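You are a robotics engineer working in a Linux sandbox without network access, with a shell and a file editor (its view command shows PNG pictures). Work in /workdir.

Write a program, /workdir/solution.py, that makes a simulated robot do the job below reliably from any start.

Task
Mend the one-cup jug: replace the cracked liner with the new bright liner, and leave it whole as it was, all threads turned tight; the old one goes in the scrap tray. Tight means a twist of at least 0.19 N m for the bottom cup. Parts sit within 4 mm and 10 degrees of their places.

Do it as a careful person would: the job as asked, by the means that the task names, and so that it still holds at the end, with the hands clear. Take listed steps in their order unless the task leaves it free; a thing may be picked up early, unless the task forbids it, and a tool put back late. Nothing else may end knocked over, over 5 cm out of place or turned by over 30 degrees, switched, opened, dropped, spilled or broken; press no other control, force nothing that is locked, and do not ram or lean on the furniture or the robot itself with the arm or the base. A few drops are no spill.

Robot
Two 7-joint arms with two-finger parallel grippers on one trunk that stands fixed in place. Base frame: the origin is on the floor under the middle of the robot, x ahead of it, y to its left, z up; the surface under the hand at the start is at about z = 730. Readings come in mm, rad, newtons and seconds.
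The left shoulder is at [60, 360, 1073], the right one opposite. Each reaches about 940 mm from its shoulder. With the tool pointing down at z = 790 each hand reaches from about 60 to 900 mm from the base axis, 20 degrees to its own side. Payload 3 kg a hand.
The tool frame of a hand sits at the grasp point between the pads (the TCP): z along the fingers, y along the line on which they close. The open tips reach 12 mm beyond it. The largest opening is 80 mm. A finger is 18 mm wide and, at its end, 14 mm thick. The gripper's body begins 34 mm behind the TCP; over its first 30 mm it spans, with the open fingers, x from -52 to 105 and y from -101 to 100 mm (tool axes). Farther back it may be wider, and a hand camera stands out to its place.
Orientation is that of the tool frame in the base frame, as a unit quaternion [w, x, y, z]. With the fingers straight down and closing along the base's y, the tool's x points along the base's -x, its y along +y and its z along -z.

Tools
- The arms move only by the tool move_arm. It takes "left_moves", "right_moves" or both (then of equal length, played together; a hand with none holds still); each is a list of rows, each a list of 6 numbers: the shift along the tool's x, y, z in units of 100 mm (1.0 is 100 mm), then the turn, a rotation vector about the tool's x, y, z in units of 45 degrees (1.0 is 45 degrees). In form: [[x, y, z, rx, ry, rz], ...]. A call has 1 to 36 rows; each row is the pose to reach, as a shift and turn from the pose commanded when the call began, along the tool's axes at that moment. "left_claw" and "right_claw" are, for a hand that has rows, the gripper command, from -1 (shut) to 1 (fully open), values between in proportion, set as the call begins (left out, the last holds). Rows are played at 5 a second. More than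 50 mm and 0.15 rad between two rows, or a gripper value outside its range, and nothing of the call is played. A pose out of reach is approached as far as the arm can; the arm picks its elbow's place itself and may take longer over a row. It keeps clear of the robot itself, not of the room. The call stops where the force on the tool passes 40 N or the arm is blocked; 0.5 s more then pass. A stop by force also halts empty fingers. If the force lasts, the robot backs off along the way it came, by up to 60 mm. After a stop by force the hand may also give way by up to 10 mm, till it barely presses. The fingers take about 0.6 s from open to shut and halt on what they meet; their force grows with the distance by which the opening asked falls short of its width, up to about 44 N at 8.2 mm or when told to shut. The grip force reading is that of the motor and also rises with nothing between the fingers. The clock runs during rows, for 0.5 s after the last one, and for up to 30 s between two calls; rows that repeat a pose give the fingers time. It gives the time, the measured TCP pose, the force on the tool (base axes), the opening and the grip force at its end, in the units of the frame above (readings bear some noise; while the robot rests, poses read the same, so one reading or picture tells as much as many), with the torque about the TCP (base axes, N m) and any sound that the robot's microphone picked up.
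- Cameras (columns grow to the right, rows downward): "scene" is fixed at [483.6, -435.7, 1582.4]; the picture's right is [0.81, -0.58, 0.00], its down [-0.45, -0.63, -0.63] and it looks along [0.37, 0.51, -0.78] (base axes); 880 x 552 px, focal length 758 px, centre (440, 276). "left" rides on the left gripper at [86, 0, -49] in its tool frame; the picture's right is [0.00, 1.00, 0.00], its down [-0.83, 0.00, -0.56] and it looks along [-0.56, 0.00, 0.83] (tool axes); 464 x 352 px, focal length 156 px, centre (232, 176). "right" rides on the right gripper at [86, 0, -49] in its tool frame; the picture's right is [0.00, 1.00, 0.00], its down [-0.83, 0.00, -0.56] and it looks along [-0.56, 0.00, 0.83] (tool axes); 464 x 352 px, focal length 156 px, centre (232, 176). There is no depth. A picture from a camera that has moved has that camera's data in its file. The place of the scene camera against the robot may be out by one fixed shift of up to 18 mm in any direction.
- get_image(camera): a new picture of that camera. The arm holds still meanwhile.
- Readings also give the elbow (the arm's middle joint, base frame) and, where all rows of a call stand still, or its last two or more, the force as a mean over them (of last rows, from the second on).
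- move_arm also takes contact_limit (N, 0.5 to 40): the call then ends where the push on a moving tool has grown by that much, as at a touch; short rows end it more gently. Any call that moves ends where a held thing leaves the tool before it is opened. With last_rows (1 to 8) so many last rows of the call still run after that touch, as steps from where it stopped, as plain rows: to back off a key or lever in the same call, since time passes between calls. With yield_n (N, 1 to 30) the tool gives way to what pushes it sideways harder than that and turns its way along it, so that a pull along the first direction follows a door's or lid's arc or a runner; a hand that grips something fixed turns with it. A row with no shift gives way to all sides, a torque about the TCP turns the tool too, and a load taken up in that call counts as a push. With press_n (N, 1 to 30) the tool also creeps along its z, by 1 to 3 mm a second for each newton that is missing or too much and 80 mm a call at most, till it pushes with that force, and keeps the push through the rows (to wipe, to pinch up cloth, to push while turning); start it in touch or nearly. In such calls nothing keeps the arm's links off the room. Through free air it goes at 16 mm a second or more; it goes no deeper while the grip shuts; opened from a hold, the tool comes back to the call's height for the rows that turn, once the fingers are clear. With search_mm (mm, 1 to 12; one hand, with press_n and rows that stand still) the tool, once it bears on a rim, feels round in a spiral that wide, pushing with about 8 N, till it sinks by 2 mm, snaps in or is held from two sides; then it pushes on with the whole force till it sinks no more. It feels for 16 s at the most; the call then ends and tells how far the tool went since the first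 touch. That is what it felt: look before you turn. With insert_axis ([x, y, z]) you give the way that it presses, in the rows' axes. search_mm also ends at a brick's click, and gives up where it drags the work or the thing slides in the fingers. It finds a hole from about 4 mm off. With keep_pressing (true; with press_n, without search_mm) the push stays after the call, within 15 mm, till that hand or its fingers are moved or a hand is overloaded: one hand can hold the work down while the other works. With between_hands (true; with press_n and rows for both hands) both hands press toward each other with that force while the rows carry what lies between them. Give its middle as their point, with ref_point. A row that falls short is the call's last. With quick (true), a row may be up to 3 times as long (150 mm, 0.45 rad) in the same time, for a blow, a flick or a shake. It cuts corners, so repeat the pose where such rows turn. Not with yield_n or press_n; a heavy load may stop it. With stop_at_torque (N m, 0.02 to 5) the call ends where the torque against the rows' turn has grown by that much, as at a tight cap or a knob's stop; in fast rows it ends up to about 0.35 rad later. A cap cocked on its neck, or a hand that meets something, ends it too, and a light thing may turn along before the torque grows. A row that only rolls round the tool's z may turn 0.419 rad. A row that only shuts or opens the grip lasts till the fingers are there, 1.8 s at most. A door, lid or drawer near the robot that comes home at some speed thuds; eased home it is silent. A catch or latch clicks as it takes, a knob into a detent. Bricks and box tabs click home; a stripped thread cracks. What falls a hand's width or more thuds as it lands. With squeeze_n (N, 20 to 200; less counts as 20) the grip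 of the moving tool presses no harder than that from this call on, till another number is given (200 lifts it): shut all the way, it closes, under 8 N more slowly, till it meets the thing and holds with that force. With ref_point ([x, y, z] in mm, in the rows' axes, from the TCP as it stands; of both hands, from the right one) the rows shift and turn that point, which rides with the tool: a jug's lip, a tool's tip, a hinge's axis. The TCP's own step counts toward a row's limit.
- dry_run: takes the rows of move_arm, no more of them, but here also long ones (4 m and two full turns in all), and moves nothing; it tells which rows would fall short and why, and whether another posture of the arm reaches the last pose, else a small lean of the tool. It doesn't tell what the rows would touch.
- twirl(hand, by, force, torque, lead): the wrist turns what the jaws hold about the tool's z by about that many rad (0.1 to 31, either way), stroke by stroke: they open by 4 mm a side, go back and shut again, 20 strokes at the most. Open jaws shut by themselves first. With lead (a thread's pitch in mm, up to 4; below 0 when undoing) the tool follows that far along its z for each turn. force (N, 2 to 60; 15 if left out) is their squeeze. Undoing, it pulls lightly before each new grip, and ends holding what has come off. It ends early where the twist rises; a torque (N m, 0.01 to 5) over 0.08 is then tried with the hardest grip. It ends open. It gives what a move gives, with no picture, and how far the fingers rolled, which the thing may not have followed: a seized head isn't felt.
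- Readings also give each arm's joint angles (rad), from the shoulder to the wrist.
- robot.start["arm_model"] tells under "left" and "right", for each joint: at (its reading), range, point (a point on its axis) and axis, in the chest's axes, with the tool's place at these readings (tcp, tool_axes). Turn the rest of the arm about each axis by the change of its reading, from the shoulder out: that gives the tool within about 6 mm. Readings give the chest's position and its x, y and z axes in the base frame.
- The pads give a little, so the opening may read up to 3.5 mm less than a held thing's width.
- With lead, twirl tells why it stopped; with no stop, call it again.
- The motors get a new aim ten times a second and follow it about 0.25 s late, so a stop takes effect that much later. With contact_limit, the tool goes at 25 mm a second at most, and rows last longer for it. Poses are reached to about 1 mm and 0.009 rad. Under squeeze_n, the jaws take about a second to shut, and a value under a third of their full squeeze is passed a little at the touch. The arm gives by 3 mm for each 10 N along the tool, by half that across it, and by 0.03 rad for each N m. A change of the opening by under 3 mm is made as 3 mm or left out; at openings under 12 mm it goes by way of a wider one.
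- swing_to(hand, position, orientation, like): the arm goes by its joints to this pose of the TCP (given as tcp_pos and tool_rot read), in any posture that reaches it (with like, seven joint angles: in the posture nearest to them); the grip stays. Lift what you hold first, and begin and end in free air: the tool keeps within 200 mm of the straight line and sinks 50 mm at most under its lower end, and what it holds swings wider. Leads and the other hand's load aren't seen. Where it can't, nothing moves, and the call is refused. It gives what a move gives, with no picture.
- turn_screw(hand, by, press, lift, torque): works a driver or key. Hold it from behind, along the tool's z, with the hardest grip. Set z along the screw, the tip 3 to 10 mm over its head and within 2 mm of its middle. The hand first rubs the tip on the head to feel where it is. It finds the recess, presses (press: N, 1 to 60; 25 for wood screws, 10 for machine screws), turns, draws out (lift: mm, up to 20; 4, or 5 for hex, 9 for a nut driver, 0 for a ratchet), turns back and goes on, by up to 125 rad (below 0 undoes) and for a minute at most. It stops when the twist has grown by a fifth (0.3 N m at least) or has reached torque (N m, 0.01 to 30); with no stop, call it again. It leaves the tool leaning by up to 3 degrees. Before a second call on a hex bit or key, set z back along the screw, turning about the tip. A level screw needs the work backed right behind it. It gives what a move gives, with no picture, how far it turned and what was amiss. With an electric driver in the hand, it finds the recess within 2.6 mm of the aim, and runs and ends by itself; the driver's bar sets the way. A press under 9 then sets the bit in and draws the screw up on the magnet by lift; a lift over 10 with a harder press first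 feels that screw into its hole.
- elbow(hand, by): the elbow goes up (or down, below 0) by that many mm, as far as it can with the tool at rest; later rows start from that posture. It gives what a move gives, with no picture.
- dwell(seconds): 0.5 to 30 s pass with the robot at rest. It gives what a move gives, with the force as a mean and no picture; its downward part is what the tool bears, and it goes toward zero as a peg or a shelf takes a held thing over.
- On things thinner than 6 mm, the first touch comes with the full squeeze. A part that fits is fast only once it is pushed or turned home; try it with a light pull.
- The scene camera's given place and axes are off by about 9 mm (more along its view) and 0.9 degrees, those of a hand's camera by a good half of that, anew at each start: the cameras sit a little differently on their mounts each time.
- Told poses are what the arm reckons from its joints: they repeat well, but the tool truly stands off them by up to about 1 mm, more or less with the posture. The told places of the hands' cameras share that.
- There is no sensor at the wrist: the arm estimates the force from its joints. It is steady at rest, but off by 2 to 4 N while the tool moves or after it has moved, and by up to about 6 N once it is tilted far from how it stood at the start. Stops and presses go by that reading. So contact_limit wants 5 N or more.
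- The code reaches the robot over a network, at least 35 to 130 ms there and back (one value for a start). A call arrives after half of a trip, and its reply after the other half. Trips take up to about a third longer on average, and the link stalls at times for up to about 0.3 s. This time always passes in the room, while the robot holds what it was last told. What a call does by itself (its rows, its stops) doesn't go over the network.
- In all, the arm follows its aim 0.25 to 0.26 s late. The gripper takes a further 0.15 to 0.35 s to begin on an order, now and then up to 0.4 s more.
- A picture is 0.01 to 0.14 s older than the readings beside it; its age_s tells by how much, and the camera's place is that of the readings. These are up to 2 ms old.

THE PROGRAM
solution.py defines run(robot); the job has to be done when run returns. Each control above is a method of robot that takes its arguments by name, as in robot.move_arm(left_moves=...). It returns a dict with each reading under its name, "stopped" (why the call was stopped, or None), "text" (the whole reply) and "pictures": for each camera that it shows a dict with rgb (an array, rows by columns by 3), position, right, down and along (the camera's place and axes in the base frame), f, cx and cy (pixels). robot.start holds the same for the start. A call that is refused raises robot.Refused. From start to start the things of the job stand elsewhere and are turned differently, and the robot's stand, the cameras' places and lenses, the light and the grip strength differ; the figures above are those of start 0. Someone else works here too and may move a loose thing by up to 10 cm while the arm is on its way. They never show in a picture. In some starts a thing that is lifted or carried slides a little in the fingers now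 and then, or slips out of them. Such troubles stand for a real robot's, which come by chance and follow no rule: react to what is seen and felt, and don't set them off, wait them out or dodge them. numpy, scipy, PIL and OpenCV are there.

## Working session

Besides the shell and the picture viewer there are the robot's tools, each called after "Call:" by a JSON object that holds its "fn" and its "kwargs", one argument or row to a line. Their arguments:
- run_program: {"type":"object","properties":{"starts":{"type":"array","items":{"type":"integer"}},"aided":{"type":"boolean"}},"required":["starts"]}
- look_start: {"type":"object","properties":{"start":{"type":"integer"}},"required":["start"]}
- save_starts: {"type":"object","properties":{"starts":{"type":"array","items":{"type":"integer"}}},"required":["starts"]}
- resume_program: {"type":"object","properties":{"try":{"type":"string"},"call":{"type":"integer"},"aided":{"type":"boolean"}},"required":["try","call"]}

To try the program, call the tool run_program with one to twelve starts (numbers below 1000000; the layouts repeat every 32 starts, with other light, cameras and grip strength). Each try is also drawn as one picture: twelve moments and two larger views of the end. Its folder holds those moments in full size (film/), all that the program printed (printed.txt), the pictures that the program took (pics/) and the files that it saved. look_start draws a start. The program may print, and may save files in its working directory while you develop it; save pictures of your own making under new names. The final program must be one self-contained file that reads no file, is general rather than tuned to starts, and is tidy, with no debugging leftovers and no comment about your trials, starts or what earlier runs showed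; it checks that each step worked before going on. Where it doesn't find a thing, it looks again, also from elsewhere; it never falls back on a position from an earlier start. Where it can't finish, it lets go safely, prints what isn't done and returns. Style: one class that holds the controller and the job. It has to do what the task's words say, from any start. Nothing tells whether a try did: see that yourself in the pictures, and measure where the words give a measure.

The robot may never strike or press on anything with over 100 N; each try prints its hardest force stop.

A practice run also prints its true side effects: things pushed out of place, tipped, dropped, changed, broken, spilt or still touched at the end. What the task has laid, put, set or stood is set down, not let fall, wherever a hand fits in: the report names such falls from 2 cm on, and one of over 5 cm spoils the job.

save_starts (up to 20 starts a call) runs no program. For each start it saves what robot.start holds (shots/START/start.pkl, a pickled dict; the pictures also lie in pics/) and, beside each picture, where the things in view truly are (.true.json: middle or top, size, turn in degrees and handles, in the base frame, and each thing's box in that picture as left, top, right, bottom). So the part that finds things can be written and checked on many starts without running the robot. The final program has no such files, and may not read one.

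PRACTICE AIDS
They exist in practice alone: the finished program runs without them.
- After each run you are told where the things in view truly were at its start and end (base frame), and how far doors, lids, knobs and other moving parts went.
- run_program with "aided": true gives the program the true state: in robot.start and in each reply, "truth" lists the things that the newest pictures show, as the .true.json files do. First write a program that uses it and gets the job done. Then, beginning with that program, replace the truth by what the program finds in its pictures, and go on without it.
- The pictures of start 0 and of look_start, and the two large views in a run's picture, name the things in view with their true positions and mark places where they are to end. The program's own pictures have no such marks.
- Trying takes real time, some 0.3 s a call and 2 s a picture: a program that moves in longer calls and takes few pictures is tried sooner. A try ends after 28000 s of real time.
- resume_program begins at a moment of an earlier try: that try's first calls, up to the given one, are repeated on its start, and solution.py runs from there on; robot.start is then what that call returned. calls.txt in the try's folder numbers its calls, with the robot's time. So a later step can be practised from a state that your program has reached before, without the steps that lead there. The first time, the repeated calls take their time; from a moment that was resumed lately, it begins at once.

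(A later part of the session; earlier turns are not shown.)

View /tmp/m.png

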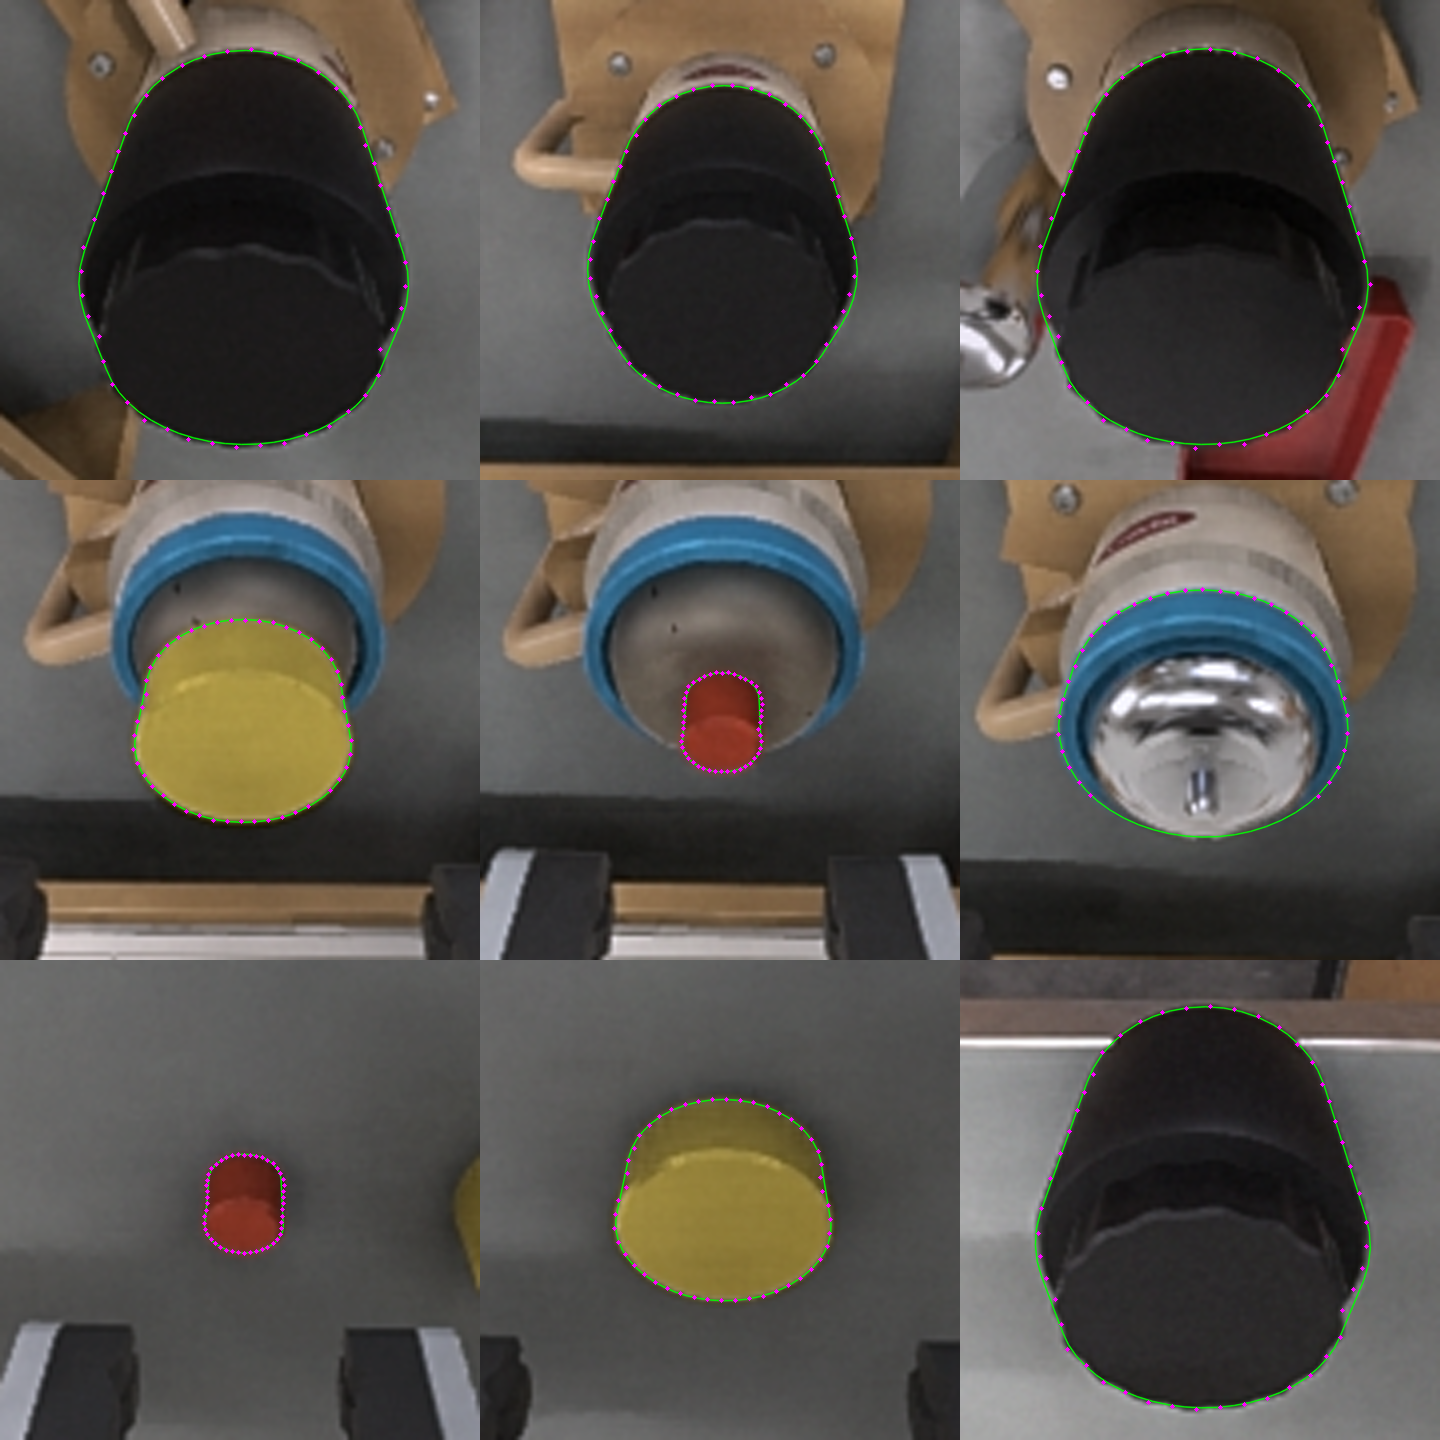

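```bash
cd /workdir; ls; ls src dev runs; cat src/10_head.py; cat src/30_vision.py
```

```text
dev
pics
runs
shots
solution.py
src
start0
dev:
base.py
col.py
db.py
e1.py
e10.py
e11.py
e12.py
e13.py
e14.py
e15.py
e16.py
e17.py
e2.py
e3.py
e4.py
e5.py
e6.py
e7.py
e8.py
e9.py
lay.py
mont.py
p1.py
show.py
t1.py
vt.py

runs:
003_start0
004_start0
005_start0
006_start0
007_start0
008_start0
009_start0
009_start1
009_start3
009_start4
009_start5
009_start6
010_start1
011_start1
012_start0
013_start1
013_start10
013_start3
013_start5
013_start8
014_start1
015_start1
016_start1
017_start1
018_start1
019_start1
020_start1
021_start1
022_start1
023_start0
023_start2
023_start4
023_start6
024_start0
024_start4
025_start10
025_start11
025_start12
025_start13
025_start14
025_start2
025_start3
025_start5
025_start6
025_start7
025_start8
025_start9
026_start6

src:
10_head.py
30_vision.py
"""Mend the one-cup jug.

The left hand takes off the bottom cup, the pressure pad and the tip cap, draws the cracked liner out through the
centring ring and passes it to the right hand, which lays it in the scrap tray. The left hand then puts in the
bright liner, refits the parts and turns the cup tight. Lengths are in mm, in the base frame.
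"""
import itertools

import cv2
import numpy as np
from scipy.optimize import least_squares
from scipy.spatial import ConvexHull
from scipy.spatial.transform import Rotation

Setback = InterruptedError  # a step went wrong and is begun again
GiveUp = RuntimeError       # the job cannot be finished

X, Y, Z = np.eye(3)
DOWN = np.diag([-1.0, 1.0, -1.0])
TABLE = 730.0


def turn(axis, degrees):
    return Rotation.from_rotvec(np.radians(degrees) * np.asarray(axis, float)).as_matrix()


def unit(vector):
    return vector / np.linalg.norm(vector)


def at(point, z):
    return np.array([point[0], point[1], z], float)


def frame(axis):
    """A rotation that takes z to the given axis."""
    return Rotation.align_vectors([axis], [Z])[0].as_matrix()


def circle(radius, count):
    angle = np.linspace(0, 2 * np.pi, count, endpoint=False)
    return radius * np.c_[np.cos(angle), np.sin(angle), np.zeros(count)]


def lathe(*profile):
    """Points on a turned solid, from pairs of height and radius."""
    return np.vstack([circle(radius, 48) + height * Z for height, radius in profile])


def grid(xs, ys, zs):
    return np.array(list(itertools.product(xs, ys, zs)), float)


# Outlines about each thing's middle, with the closed end along +z. The dome is the bright top of the new liner.
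LINER = lathe((-69, 18.5), (-32, 23.5), (48, 23.5), (56, 19.5), (61, 8))
SHAPE = {
    "cup": lathe((-34.2, 33), (19, 33), (34.2, 25.5)),
    "pad": lathe((-8, 18), (-7, 19), (7, 19), (8, 18)),
    "cap": lathe((-6, 7), (5.3, 7), (6, 6.3)),
    "ring": lathe((-5.5, 29), (5, 29), (5.5, 28.5)),
    "old liner": LINER,
    "new liner": LINER,
    "dome": lathe((-1, 21.5), (4, 18)),
    "tray": np.vstack([corner + circle(6, 12) for corner in grid((-89, 89), (-49, 49), (-17.5, 17.5))]),
}

    # ---------------------------------------------------------------- seeing

    @staticmethod
    def develop(hand, picture):
        """A picture balanced so that the grey table reads 1, with its camera's data."""
        rgb = np.asarray(picture["rgb"], np.float32)
        upper = rgb[:220].reshape(-1, 3)
        grey = upper[np.ptp(upper, axis=1) <= 0.08 * upper.sum(axis=1)]
        level = np.percentile(grey if len(grey) > 500 else upper, 60, axis=0).astype(np.float32)
        return {"hand": hand, "rgb": rgb / np.maximum(level, 1), "position": np.array(picture["position"], float),
                "axes": np.array([picture["right"], picture["down"], picture["along"]], float),
                "f": picture["f"], "middle": np.array([picture["cx"], picture["cy"]]) - 0.5}

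    def look(self, hand):
        return self.develop(hand, self.robot.get_image(camera=hand)["pictures"][hand])

    @staticmethod
    def coloured(name, rgb):
        """Which of these pixels have the thing's colour."""
        total = rgb.sum(axis=-1) + 0.03
        light, red, yellow = total / 3, (rgb[..., 0] - rgb[..., 1]) / total, (rgb[..., 1] - rgb[..., 2]) / total
        tint = np.hypot(red, yellow)
        return {
            "cup": (light < 0.45) & (tint * light < 0.04),
            "pad": (yellow > 0.15) & (red < 0.11) & (light > 0.25),
            "cap": (red > 0.22) & (light > 0.2),
            "tray": (red > 0.24) & (light > 0.15),
            "ring": (red < -0.09) & (yellow < -0.06) & (light > 0.2),
            "old liner": (np.hypot(red - 0.035, yellow - 0.04) < 0.03) & (light > 0.3) & (light < 1.4),
            "new liner": (light > 1.25) & (tint < 0.06),
            "dome": (light > 1.25) & (tint < 0.06),
            "table": (light > 0.55) & (light < 1.4) & (tint < 0.035),
        }[name]

    def camera(self, view, mount=None):
        """Place and axes of a view's camera, corrected for how it sits on its mount."""
        mount = self.mount[view["hand"]] if mount is None else mount
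        return view["position"] + mount[:3] @ view["axes"], Rotation.from_rotvec(mount[3:]).as_matrix() @ view["axes"]

    def project(self, view, points, mount=None):
        position, axes = self.camera(view, mount)
        local = (points - position) @ axes.T
        return view["f"] * local[..., :2] / np.maximum(local[..., 2:], 5) + view["middle"]

    def ray(self, view, pixel):
        position, axes = self.camera(view)
        return position, unit(np.append((pixel - view["middle"]) / view["f"], 1) @ axes)

    @staticmethod
    def sample(view, pixels):
        """Colours at a table of pixel places; those outside the picture are not numbers."""
        return cv2.remap(view["rgb"], pixels.astype(np.float32), None, cv2.INTER_LINEAR, borderValue=(np.nan,) * 3)

    def edges(self, view, name, centre, rot, reach):
        """Pairs points of the thing's expected outline with the edge of its colour, within reach pixels across it.

        Gives the points (in the thing's axes), the outline's normals and the edges' places along those normals.
        """
        pixels = self.project(view, centre + SHAPE[name] @ rot.T)
        loop = ConvexHull(pixels, qhull_options="QJ").vertices
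        loop = np.append(loop, loop[0])
        sides = np.diff(pixels[loop], axis=0)
        run = np.append(0, np.cumsum(np.linalg.norm(sides, axis=1)))
        stations = (np.arange(OUTLINE) + 0.5) / OUTLINE * run[-1]
        points = np.column_stack([np.interp(stations, run, column) for column in SHAPE[name][loop].T])
        normals = sides[np.searchsorted(run, stations) - 1][:, ::-1] * [1, -1]
        normals /= np.linalg.norm(normals, axis=1, keepdims=True)
        expected = self.project(view, centre + points @ rot.T)
        offsets = np.arange(-reach - 3, reach + 3.1, 0.5)
        rgb = self.sample(view, expected[:, None] + offsets[:, None] * normals[:, None])
        inside = np.cumsum(self.coloured(name, rgb), axis=1)
        k = np.arange(6, len(offsets) - 6)
        step = (2 * inside[:, k] - inside[:, k - 5] - inside[:, k + 5]) / 5
        best = np.argmax(step - 0.1 * np.abs(offsets[k]) / reach, axis=1)
        rows = np.arange(OUTLINE)
        across = rgb[rows[:, None], k[best, None] + np.arange(-4, 6)]
        contrast = across[:, 0] - across[:, -1]
        share = np.einsum("nkc,nc->nk", across - across[:, -1:], contrast) / (np.sum(contrast ** 2, 1)[:, None] + 1e-6)
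        shift = offsets[k[best] - 4] + 0.5 * (share.clip(0, 1).sum(axis=1) - 0.5)
        found = (step[rows, best] >= 0.7) & np.isfinite(shift)
        return points[found], normals[found], (np.sum(expected * normals, axis=1) + shift)[found]

    def fit(self, name, views, centre, rot, play, tune=False, reach=10):
        """Lays the thing's outline on the views. Gives its middle, its turn and the share of outline that agrees.

        play is how far it may shift (mm) and turn (rad) along the base's axes; tune also adjusts the camera's mount.
        """
        hand = views[0]["hand"]
        scale = np.r_[play, [5.0 * tune] * 3, [0.01 * tune] * 3]
        guess = np.r_[np.zeros(6), self.mount[hand] / np.maximum(scale[6:], 1e-9) * tune]

        def unpack(guess):
            change = guess * scale
            return (centre + change[:3], Rotation.from_rotvec(change[3:6]).as_matrix() @ rot,
                    change[6:] if tune else self.mount[hand])

        def misses(guess, pairs):
            middle, turned, mount = unpack(guess)
            return np.concatenate([np.sum(self.project(view, middle + points @ turned.T, mount) * normals, 1) - places
                                   for view, (points, normals, places) in zip(views, pairs)])

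        for span in (reach, reach, 5, 3, 3):
            pairs = [self.edges(view, name, *unpack(guess)[:2], span) for view in views]
            guess = least_squares(lambda g: np.r_[misses(g, pairs), 0.5 * g], guess, loss="soft_l1" if span > 3
                                  else "cauchy", f_scale=0.2 * span, xtol=1e-4, ftol=1e-4, max_nfev=15).x
            self.mount[hand] = unpack(guess)[2]
        return *unpack(guess)[:2], np.sum(np.abs(misses(guess, pairs)) < 1.2) / (OUTLINE * len(views))
```

```bash
cd /workdir; cat dev/base.py; cat dev/p1.py
```

```text
import numpy as np, cv2, pickle, os
from scipy.spatial.transform import Rotation as Rot
np.set_printoptions(precision=2,suppress=True,linewidth=200)
DOWN=np.diag([-1.,1.,-1.])
def rz(a): return Rot.from_euler('z',a,degrees=True).as_matrix()
def ry(a): return Rot.from_euler('y',a,degrees=True).as_matrix()
def rx(a): return Rot.from_euler('x',a,degrees=True).as_matrix()
class B:
    def __init__(s,robot):
        s.r=robot; s.s=robot.start; s.truth={}; s.note(robot.start); s.n=0
    def note(s,r):
        if 'left_tcp_pos' in r: s.s=r
        for t in r.get('truth',[]) or []: s.truth[t['name']]=t
        return r
    def pose(s,h):
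        q=s.s[h+'_tool_rot']
        return np.array(s.s[h+'_tcp_pos'],float),Rot.from_quat([*q[1:],q[0]]).as_matrix()
    def rows(s,h,p,R,step=40,ang=0.13):
        p0,R0=s.pose(h)
        if p is None: p=p0
        if R is None: R=R0
        d=R0.T@(np.array(p,float)-p0); w=Rot.from_matrix(R0.T@R).as_rotvec()
        n=int(max(1,np.ceil(np.linalg.norm(d)/step),np.ceil(np.linalg.norm(w)/ang)))
        n=min(n,33)
        return [list(map(float,[*(d*k/n/100),*(w*k/n/(np.pi/4))])) for k in range(1,n+1)]
    def go(s,h,p=None,R=None,step=40,claw=None,hold=0,**kw):
        rows=s.rows(h,p,R,step); rows+=[rows[-1]]*hold
        a={h+'_moves':rows}
        if claw is not None: a[h+'_claw']=claw
        r=s.note(s.r.move_arm(**a,**kw)); s.log(h,'go'); return r
    def grip(s,h,w,n=4,**kw):
        r=s.note(s.r.move_arm(**{h+'_moves':[[0]*6]*n,h+'_claw':max(-1,min(1,w/40-1))},**kw)); s.log(h,'grip'); return r
    def log(s,h,tag):
        r=s.s
        print(tag,h,'t',r['t'],r[h+'_tcp_pos'],r[h+'_tool_rot'],'F',r[h+'_ft_force'],'T',r[h+'_torque'],'w',r[h+'_width'],'g',r[h+'_grip_force'],'stop',r['stopped'],s.extra(r))
    def extra(s,r):
        return [l for l in r['text'].split('\n') if not l.startswith(('left','right','chest','t:'))]
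    def pic(s,c):
        r=s.note(s.r.get_image(camera=c)); return r['pictures'][c]
    def showtruth(s):
        for t in s.truth.values(): print('   ',{k:v for k,v in t.items() if k!='box'})
    def T(s,*names):
        for n,t in s.truth.items():
            if any(k in n for k in names): print('   ',n,t.get('centre'),t.get('size'),'yaw',t.get('yaw'),'tilt',t.get('tilt'),t.get('foot_top_z'))
    def fine(s,h,p,R,**kw):
        s.go(h,p,R,hold=1,**kw)
import json
class P(B):
    """aided pipeline: statistics of slips, and pictures for the vision work"""
    def log(s,h,tag): pass
    def pic(s,c,tag=''):
        r=s.note(s.r.get_image(camera=c)); s.seen={t['name'] for t in r.get('truth',[])}
        s.db.append(dict(tag=tag,hand=c,pic=r['pictures'][c],truth={k:dict(v) for k,v in s.truth.items()},seen=s.seen,pose=s.pose(c) if c!='scene' else None,width=s.s.get(c+'_width')))
    def say(s,tag,h,*names):
        r=s.s; print(tag,r['t'],r[h+'_tcp_pos'],'w',r[h+'_width'],'g',r[h+'_grip_force'],(r['stopped'] or '')[-45:],*[(n,s.truth[n]['centre'],s.truth[n]['tilt'],n in s.seen) for n in names])
    def c(s,n): return np.array(s.truth[n]['centre'][:2],float)
    def unwind(s,h):
        k=[k for k in s.s if 'allow' in k and k.startswith(h)][0]; up=s.s[k][0]
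        p,R=s.pose(h); a=np.arctan2(R[0,1],R[1,1]); want=4.36-up; a+=2*np.pi*np.round((want-a)/2/np.pi); n=int(abs(a)/0.3)+1
        s.note(s.r.move_arm(left_moves=[[0,0,0,0,0,-a*i/n/(np.pi/4)] for i in range(1,n+1)]))
    def roll(s,deg,lead=0,step=0.35,**kw):
        a=np.radians(deg); n=int(abs(a)/step)+1
        s.note(s.r.move_arm(left_moves=[[0,0,lead*deg/360*i/n/100,0,0,a*i/n/(np.pi/4)] for i in range(1,n+1)],**kw))
    def held(s,h,w): return abs(s.s[h+'_width']-w)<4 and 'left the tool' not in (s.s['stopped'] or '')
    def carry(s,name,w,path,R,h='left'):
        for p in path:
            s.go(h,p,R,step=15,hold=1); s.pic(h,'carry '+name); t=s.truth[name]; d=s.pose(h)[0]-t['centre']
            if not s.held(h,w):
                s.say('LOST',h,name); s.grip(h,w+25,n=8); s.go(h,s.pose(h)[0]+[0,0,60],R); s.pic(h,'lost '+name); s.say('   then',h,name); return False
            if s.d0 is not None and (np.abs(d-s.d0).max()>1.6 or t['tilt']>2.5 and h=='left'): s.say('SLID %s'%(d-s.d0),h,name); s.d0=d
        return True
    def fetch(s,name,grip,w,op,sq,path,R=DOWN):
        h='left'
        for k in range(4):
            c=s.c(name); top=s.truth[name]['foot_top_z'][1]
            s.go(h,[*s.pose(h)[0][:2],max(s.pose(h)[0][2],960)],None); s.go(h,[*c,max(top+60,960)],R,claw=op/40-1,hold=1); s.pic(h,'far '+name)
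            c1=s.c(name); s.go(h,[*c1,top+35],R,hold=1); s.pic(h,'near '+name); c2=s.c(name)
            if np.linalg.norm(c2-c)>5: s.say('MOVED %s %s %s'%(c,c1,c2),h,name); continue
            t=s.truth[name]
            if t['tilt']>12: s.say('TILTED',h,name); raise SystemExit
            z=t['foot_top_z'][0]+grip; s.fine(h,[*c2,z+14],R); s.fine(h,[*c2,z],R,step=4,contact_limit=8); s.grip(h,0,n=3,squeeze_n=sq); s.pic(h,'gripped '+name); s.d0=s.pose(h)[0]-s.truth[name]['centre']
            if s.carry(name,w,path(c2,z),R): return
        raise SystemExit
    def setdown(s,name,p,op,R=DOWN,h='left'):
        s.fine(h,p+[0,0,8],R,step=5,contact_limit=6); 
        if not s.s['stopped']: s.go(h,p-[0,0,5],R,step=2,contact_limit=6)
        dz=s.pose(h)[0][2]-p[2]; s.grip(h,op); s.go(h,s.pose(h)[0]+[0,0,40],R,hold=1); s.pic(h,'set '+name); t=s.truth[name]
        print('set',name,'dz %.1f'%dz,np.round(t['centre'][:2]-p[:2],1),t['centre'][2],t['tilt'])
def run(robot):
    s=P(robot); s.db=[]; s.seen=set()
    try: job(s,robot)
    except SystemExit: print('GAVE UP')
    finally: pickle.dump(s.db,open('db.pkl','wb'))
def job(s,robot):
    h='left'; A=np.array
    s.go('right',[480,-330,1080],DOWN,hold=1); s.pic('right','survey')
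    J=s.c('bottom cup'); s.J=J
    for d in ([-90,150],[0,170],[0,-20]): s.go(h,[*(J+d),1050],DOWN,hold=1); s.pic(h,'survey')
    for a in (60,0,-60,-120):
        s.go(h,[*J,955 if a else 990],rz(a)@DOWN,hold=1); s.pic(h,'calib')
    s.go(h,[*J,955],DOWN,hold=1); s.pic(h,'calib')
    L=s.c('bright liner'); L0=L; Y0=s.c('scrap tray')
    spots=[A([x,y]) for x in (420,480,540) for y in range(60,460,20)]
    pick=lambda av,near: min([p for p in spots if all(np.linalg.norm(p-q)>r for q,r in av)],key=lambda p:np.linalg.norm(p-near))
    av=[(L,165),(J,190)]; cap=pick(av,J); pad=pick(av+[(cap,55)],J); cup=pick(av+[(cap,160),(pad,160)],J)
    s.roll(200); s.fine(h,[*J,917],None,step=8)
    for k in range(4):
        if k: s.grip(h,66,n=3); s.roll(280); s.fine(h,[*J,917+min(7,2.3*k)],None)
        s.grip(h,0,n=3,squeeze_n=30); s.roll(-280,lead=3); s.pic(h,'turn'); s.say('stroke',h,'bottom cup','one-cup jug'); print(s.s['left_joint angles'],s.s['left_ft_force'],s.s['left_torque'])
    s.pic(h,'off'); p,R=s.pose(h); s.d0=p-s.truth['bottom cup']['centre']; g=p[2]-s.truth['bottom cup']['foot_top_z'][0]; s.say('off',h,'bottom cup')
    ok=s.carry('bottom cup',51,[p+[0,0,55]],R); s.unwind(h)
    via=lambda q:(lambda c,z:[[*c,1000],[*q,1000]])
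    if not ok: s.fetch('bottom cup',67,51,72,30,via(cup))
    else: s.carry('bottom cup',51,[[*cup,1000]],DOWN)
    s.setdown('bottom cup',A([*cup,797]),70)
    via=lambda q:(lambda c,z:[[*c,940],[*q,940]])
    s.fetch('pressure pad',15,36.2,56,20,via(pad)); s.setdown('pressure pad',A([*pad,745]),56)
    s.fetch('tip cap',13.5,13.1,30,20,via(cap)); s.setdown('tip cap',A([*cap,743.5]),30)
    SIDE=np.array([[0,0,-1],[-1,0,0],[0,1,0]],float).T
    s.go('right',[520,-300,1040],rz(90)@DOWN); s.go('right',[520,-200,975],SIDE)
    s.fetch('cracked liner',131.5,45,62,30,lambda c,z:[[*c,1020],[520,-60,1040]])
    s.pic('right','handover'); s.go('right',[520,-60,975],SIDE,step=15,hold=1); s.grip('right',0,n=3,squeeze_n=30); s.grip(h,70); s.go(h,[520,-60,1090],DOWN); s.go(h,[560,200,1060],DOWN)
    s.pic('right','handed'); s.d0=None
    s.go('right',[560,-200,950],rz(90)@DOWN,step=20,hold=1); s.pic('right','tray'); t=s.truth['scrap tray']; R=rz(t['yaw']+180)@DOWN; c=s.c('scrap tray')
    s.go('right',[*(c-[30,0]),920],R,hold=1); s.pic('right','tray'); c=s.c('scrap tray'); print('tray moved',c-Y0)
    s.setdown('cracked liner',A([*c,757.5]),56,R,'right'); s.go('right',[*(c-[30,0]),950],R); s.pic('right','tray'); print('tray moved',s.c('scrap tray')-Y0)
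    s.go('right',[480,-330,1080],DOWN)
    L=s.c('bright liner'); v=L-[60,360]; d=np.linalg.norm(v); R=DOWN
    if d>785: R=rz(np.degrees(np.arctan2(v[1],v[0]))+(15 if d>870 else 0))@ry(-(d-780)*0.3)@DOWN
    s.fetch('bright liner',125.5,45.8,72,30,lambda c,z:[[*c,1020],[*J,1020]],R); print('liner moved',s.c('bright liner')-L0,L-L0)
    s.fine(h,[*J,1000],R); s.go(h,[*J,886+3*(d>785)],R,step=5,contact_limit=8); s.grip(h,60); s.go(h,[*J,925],DOWN,hold=1); s.pic(h,'ring'); s.say('in',h,'bright liner','centring ring')
    for a in (0,-90):
        R=rz(a)@DOWN; s.go(h,[*J,925],R); s.fine(h,[*J,886],R,step=10); s.fine(h,[*J,886],R); s.grip(h,0,n=2,squeeze_n=20); s.fine(h,[*J,889],R); s.go(h,[*J,885],R,step=2,contact_limit=6); s.grip(h,60); s.go(h,[*J,925],R,hold=1); s.pic(h,'ring'); s.say('centred',h,'bright liner','centring ring')
    via=lambda c,z:[[*c,940],[*J,940]]
    s.fetch('tip cap',13.5,13.1,30,20,via); s.setdown('tip cap',A([*s.c('bright liner'),897.5]),30)
    s.fetch('pressure pad',15,36.2,56,20,via); s.setdown('pressure pad',A([*s.c('tip cap'),899]),56)
    s.fetch('bottom cup',67,51,72,30,lambda c,z:[[*c,990],[*J,990]])
    s.fine(h,[*J,945],DOWN); s.go(h,[*J,915],DOWN,step=2,contact_limit=6); s.pic(h,'cup on'); s.say('cup on',h,'bottom cup','centring ring')
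    s.roll(-80); z=s.pose(h)[0][2]
    for k in range(6):
        if k: s.grip(h,66,n=3); s.roll(-280); s.fine(h,[*J,max(917,z-2.3*k)],None)
        s.grip(h,0,n=3,squeeze_n=20); s.roll(280,lead=3,step=0.2,stop_at_torque=0.4); r=s.s; s.pic(h,'turn'); s.say('stroke',h,'bottom cup','one-cup jug'); print(s.s['left_ft_force'],s.s['left_torque'],s.truth['bottom cup']['yaw']-s.truth['one-cup jug']['yaw'])
        if r['stopped']: break
    s.grip(h,66,n=3); s.fine(h,[*J,917],None); s.grip(h,0,n=3); s.roll(-28,step=0.08); s.grip(h,66,n=3)
    s.go(h,s.pose(h)[0]+[0,0,60],None,hold=1); s.pic(h,'end'); s.say('end',h,'bottom cup'); print(s.truth['bottom cup']['yaw']-s.truth['one-cup jug']['yaw'],s.truth['one-cup jug']['yaw'])
```

```bash
cd /workdir; cat dev/vt.py dev/t1.py dev/show.py dev/db.py dev/lay.py; python3 dev/lay.py; cat shots/0/pics/*scene*.true.json | head -c 5000
```

```text
import pickle,glob,sys,numpy as np,cv2,time
np.set_printoptions(precision=2,suppress=True,linewidth=200)
src=open('src/10_head.py').read()+"\nOUTLINE=48\nclass V:\n    def __init__(self): self.mount={h:np.zeros(6) for h in ('left','right')}\n"+open('src/30_vision.py').read()
exec(src)
def overlay(v,view,name,c,R,sc=4,half=60):
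    u=v.project(view,c); x0,y0=(u-half).astype(int).clip(0,[464-2*half,352-2*half])
    im=cv2.resize((view['rgb'][y0:y0+2*half,x0:x0+2*half]*120).clip(0,255).astype(np.uint8),None,fx=sc,fy=sc,interpolation=cv2.INTER_CUBIC)
    P=v.project(view,c+SHAPE[name]@R.T); H=P[ConvexHull(P,qhull_options='QJ').vertices]
    cv2.polylines(im,[(((H-[x0,y0]+.5)*sc-.5)*16).astype(np.int32)],True,(0,255,0),1,cv2.LINE_AA,4)
    pts,n,pl=v.edges(view,name,c,R,3); e=v.project(view,c+pts@R.T); e=e+n*(pl-(e*n).sum(1))[:,None]
    for q in e: cv2.circle(im,tuple(((q-[x0,y0]+.5)*sc).astype(int).tolist()),2,(255,0,255),-1)
    return im
def save(ims,cols,f='/tmp/m.png'):
    while len(ims)%cols: ims.append(ims[0]*0)
    cv2.imwrite(f,np.vstack([np.hstack(ims[i:i+cols]) for i in range(0,len(ims),cols)])[...,::-1])
exec(open('dev/vt.py').read())
ims=[]; E={}
for r in sorted(glob.glob('runs/02[45]_*')):
    db=pickle.load(open(r+'/db.pkl','rb')); v=V(); W=lambda d:v.develop(d['hand'],d['pic'])
    cal=[d for d in db if d['tag']=='calib']; J=np.array(cal[0]['truth']['bottom cup']['centre']); views=[W(d) for d in cal]
    t=time.time(); c,R,q=v.fit('cup',views,at(J,884.5)+[2,-2,0],np.eye(3),[10,10,.3,0,0,0],tune=True,reach=14)
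    m=v.mount['left']; s=f"{r[5:]:12s} {c-at(J,884.5)} q{q:.2f} m{m[:3]} {np.degrees(m[3:])} {time.time()-t:.1f}s"
    if r.endswith('start2'): ims+=[overlay(v,views[k],'cup',c,R) for k in (0,1,3)]
    for d in db:
        for tag,n,tn in (('near pressure pad','pad','pressure pad'),('near tip cap','cap','tip cap'),('near bottom cup','cup','bottom cup'),('ring','ring','centring ring')):
            if d['tag']==tag and d['truth'][tn]['tilt']<5:
                T=np.array(d['truth'][tn]['centre'],float); w=W(d)
                if np.linalg.norm(T[:2]-d['pose'][0][:2])>10: continue
                if n=='ring': T[2]=867.5
                c,R,q=v.fit(n,[w],T+[2,2,0],np.eye(3),[10,10,.3,0,0,0]); E.setdefault(n+('J' if T[2]>800 else 'T'),[]).append([*(c-T),q])
                if r.endswith('start2') and len(ims)<9 and len(E[n+('J' if T[2]>800 else 'T')])<99 and (n,T[2]>800) not in E: ims.append(overlay(v,w,n,c,R)); E[(n,T[2]>800)]=0
    print(s)
for k,e in E.items():
    if isinstance(k,str): e=np.array(e); print(k,len(e),e.mean(0),e.std(0),np.abs(e).max(0),e[:,3].min())
save(ims,3)
import pickle,sys,numpy as np,cv2
from PIL import Image
# show.py out scale cols crop run:tag[:k] ...
out,sc,cols=sys.argv[1],float(sys.argv[2]),int(sys.argv[3]); x0,y0,x1,y1=map(int,sys.argv[4].split(',')); ims=[];C={}
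for a in sys.argv[5:]:
    r,tag,*k=a.split(':'); db=C.setdefault(r,None) or pickle.load(open(f'runs/{r}/db.pkl','rb')); C[r]=db
    L=[(i,d) for i,d in enumerate(db) if d['tag']==tag or str(i)==tag]
    if k: L=[L[int(j)] for j in k[0].split(',')]
    for i,d in L:
        im=cv2.resize(np.ascontiguousarray(d['pic']['rgb'][y0:y1,x0:x1]),None,fx=sc,fy=sc,interpolation=cv2.INTER_CUBIC); cv2.putText(im,f'{r} {i} {d["tag"]}',(2,10),0,0.35,(255,255,0)); ims.append(im)
while len(ims)%cols: ims.append(ims[0]*0)
Image.fromarray(np.vstack([np.hstack(ims[i:i+cols]) for i in range(0,len(ims),cols)])).save(out)
import pickle,sys,numpy as np
np.set_printoptions(precision=1,suppress=True,linewidth=200)
db=pickle.load(open(sys.argv[1]+'/db.pkl','rb'))
for i,d in enumerate(db):
    for n in sys.argv[2:]:
        if n in d['tag']:
            k=[k for k in d['truth'] if n in k][0]; t=d['truth'][k]
            print(i,d['tag'],d['pose'][0],d['width'],t['centre'],t['tilt'],t['foot_top_z'],d['pose'][0]-t['centre'])
import json,glob,numpy as np
for s in range(32):
    T={}
    for f in glob.glob(f'shots/{s}/pics/*.true.json'):
        for t in json.load(open(f))['things']: T[t['name']]=t
    g=lambda n: np.array(T[n]['centre'][:2]) if n in T else np.array([np.nan]*2)
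    J=g('bottom cup');L=g('bright liner');Y=g('scrap tray')
    ls=np.array([60,360]);rs=np.array([60,-360]);n=lambda v:np.round(np.linalg.norm(v))
    print(s,J,'L',L,L-J,n(L-ls),n(L-rs),'tray',Y,T.get('scrap tray',{}).get('yaw'),n(Y-ls),n(Y-rs),'Jr',n(J-rs),'leaf',g('leaflet')-J)
print(T.keys())
0 [758.  80.] L [651. 187.] [-107.  107.] 616.0 805.0 tray [nan nan] None nan nan Jr 825.0 leaf [nan nan]
1 [708.  30.] L [672. 218.] [-36. 188.] 628.0 842.0 tray [ 738. -228.] -108.0 897.0 691.0 Jr 756.0 leaf [nan nan]
2 [758.  80.] L [659.  64.] [-99. -16.] 668.0 734.0 tray [ 683. -136.] -125.0 796.0 662.0 Jr 825.0 leaf [nan nan]
3 [758.  80.] L [582. 145.] [-176.   65.] 565.0 726.0 tray [ 826. -202.] -71.0 950.0 782.0 Jr 825.0 leaf [nan nan]
4 [758. 130.] L [692. 276.] [-66. 146.] 638.0 897.0 tray [ 701. -105.] -104.0 792.0 690.0 Jr 853.0 leaf [nan nan]
5 [708.  30.] L [728. 177.] [ 20. 147.] 693.0 857.0 tray [ 793. -203.] -84.0 924.0 750.0 Jr 756.0 leaf [nan nan]
6 [758. 180.] L [751. 320.] [ -7. 140.] 692.0 969.0 tray [780. -55.] -115.0 831.0 782.0 Jr 882.0 leaf [nan nan]
7 [758.  30.] L [788. 198.] [ 30. 168.] 746.0 917.0 tray [nan nan] None nan nan Jr 800.0 leaf [251. -38.]
8 [708.  80.] L [722. 255.] [ 14. 175.] 670.0 904.0 tray [ 774. -150.] -76.0 877.0 744.0 Jr 783.0 leaf [nan nan]
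9 [758.  80.] L [829. 299.] [ 71. 219.] 771.0 1013.0 tray [ 647. -170.] -121.0 791.0 617.0 Jr 825.0 leaf [nan nan]
10 [708. 130.] L [725. 274.] [ 17. 144.] 671.0 919.0 tray [ 664. -108.] -108.0 764.0 654.0 Jr 812.0 leaf [nan nan]
11 [708. 130.] L [665. 284.] [-43. 154.] 610.0 884.0 tray [715. -97.] -96.0 799.0 706.0 Jr 812.0 leaf [nan nan]
12 [758.  80.] L [861.  -8.] [103. -88.] 881.0 875.0 tray [ 620. -156.] -72.0 761.0 596.0 Jr 825.0 leaf [nan nan]
13 [808. 130.] L [769. 236.] [-39. 106.] 720.0 926.0 tray [ 742. -104.] -59.0 825.0 728.0 Jr 894.0 leaf [nan nan]
14 [758.  80.] L [841. 102.] [83. 22.] 823.0 907.0 tray [ 720. -194.] -74.0 862.0 681.0 Jr 825.0 leaf [nan nan]
15 [708. 130.] L [710. 287.] [  2. 157.] 654.0 917.0 tray [ 724. -101.] -122.0 808.0 713.0 Jr 812.0 leaf [nan nan]
16 [808. 130.] L [906. 242.] [ 98. 112.] 854.0 1038.0 tray [773. -67.] -87.0 831.0 771.0 Jr 894.0 leaf [nan nan]
17 [808. 130.] L [803. 286.] [ -5. 156.] 747.0 985.0 tray [ 675. -114.] -101.0 776.0 662.0 Jr 894.0 leaf [nan nan]
18 [758.  30.] L [683. 279.] [-75. 249.] 628.0 892.0 tray [ 736. -201.] -64.0 878.0 694.0 Jr 800.0 leaf [nan nan]
19 [708.  30.] L [791.  33.] [83.  3.] 801.0 830.0 tray [ 585. -233.] -95.0 792.0 540.0 Jr 756.0 leaf [nan nan]
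20 [758. 180.] L [746. 385.] [-12. 205.] 686.0 1013.0 tray [721. -20.] -100.0 762.0 743.0 Jr 882.0 leaf [nan nan]
21 [708.  30.] L [748. 255.] [ 40. 225.] 696.0 923.0 tray [ 597. -185.] -92.0 765.0 565.0 Jr 756.0 leaf [nan nan]
22 [708. 130.] L [743. 411.] [ 35. 281.] 685.0 1030.0 tray [691. -89.] -122.0 774.0 687.0 Jr 812.0 leaf [264. -50.]
23 [708.  30.] L [732. 171.] [ 24. 141.] 698.0 856.0 tray [ 662. -166.] -95.0 799.0 632.0 Jr 756.0 leaf [nan nan]
24 [708. -20.] L [770. 168.] [ 62. 188.] 736.0 885.0 tray [ 611. -282.] -70.0 846.0 556.0 Jr 732.0 leaf [266. -43.]
25 [708.  30.] L [812.  47.] [104.  17.] 815.0 855.0 tray [ 562. -104.] -76.0 684.0 564.0 Jr 756.0 leaf [267. -54.]
26 [708.  30.] L [778. 160.] [ 70. 130.] 745.0 887.0 tray [ 670. -175.] -79.0 811.0 637.0 Jr 756.0 leaf [254. -37.]
27 [708. 130.] L [657. 242.] [-51. 112.] 609.0 848.0 tray [nan nan] None nan nan Jr 812.0 leaf [nan nan]
28 [758.  80.] L [855. 246.] [ 97. 166.] 803.0 1000.0 tray [nan nan] None nan nan Jr 825.0 leaf [nan nan]
29 [758.  80.] L [842. 221.] [ 84. 141.] 794.0 974.0 tray [nan nan] None nan nan Jr 825.0 leaf [nan nan]
30 [708. 130.] L [766. 282.] [ 58. 152.] 710.0 954.0 tray [nan nan] None nan nan Jr 812.0 leaf [nan nan]
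31 [808. 130.] L [708.  73.] [-100.  -57.] 709.0 779.0 tray [ 814. -113.] -121.0 890.0 793.0 Jr 894.0 leaf [nan nan]
dict_keys(['one-cup jug', 'bright liner', 'bottom cup', 'scrap', 'scrap tray'])
{"time_s": 0.0, "things": [{"name": "one-cup jug", "centre": [758.0, 59.0, 802.0], "size": [107.0, 66.0, 120.0], "yaw": -90.0, "tilt": 0, "foot_top_z": [742.0, 862.0], "box": [365, 286, 426, 357]}, {"name": "bright liner", "centre": [651.0, 187.0, 799.0], "size": [47.0, 47.0, 138.0], "yaw": -21.0, "tilt": 0, "foot_top_z": [730.0, 868.0], "box": [268, 256, 304, 318]}, {"name": "bottom cup", "centre": [758.0, 80.0, 885.0], "size": [66.0, 66.0, 68.0], "yaw": -90.0, "tilt": 0, "foot_top_z": [850.0, 919.0], "box": [361, 234, 417, 306]}, {"name": "scrap", "top": [793.0, -166.0, 734.0], "size": [184.0, 104.0], "yaw": -73.0}]}
```

View /workdir/start0/pics/000_scene.png

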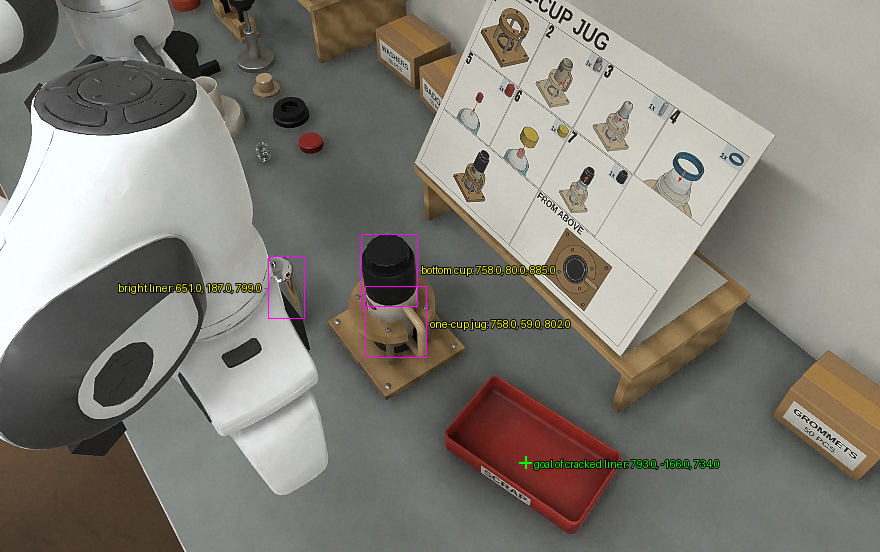

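```bash
cd /workdir; python3 dev/show.py /tmp/m.png 1 4 0,0,464,352 025_start2:survey 025_start12:survey 025_start9:survey; ls runs/025_start2 shots/2 shots/2/pics; nproc
```

```text
runs/025_start2:
calls.txt
db.pkl
film
film.png
pics
printed.txt
solution.py

shots/2:
pics
start.pkl

shots/2/pics:
000_left.json
000_left.png
000_left.true.json
000_right.json
000_right.png
000_right.true.json
000_scene.json
000_scene.png
000_scene.true.json
2
```

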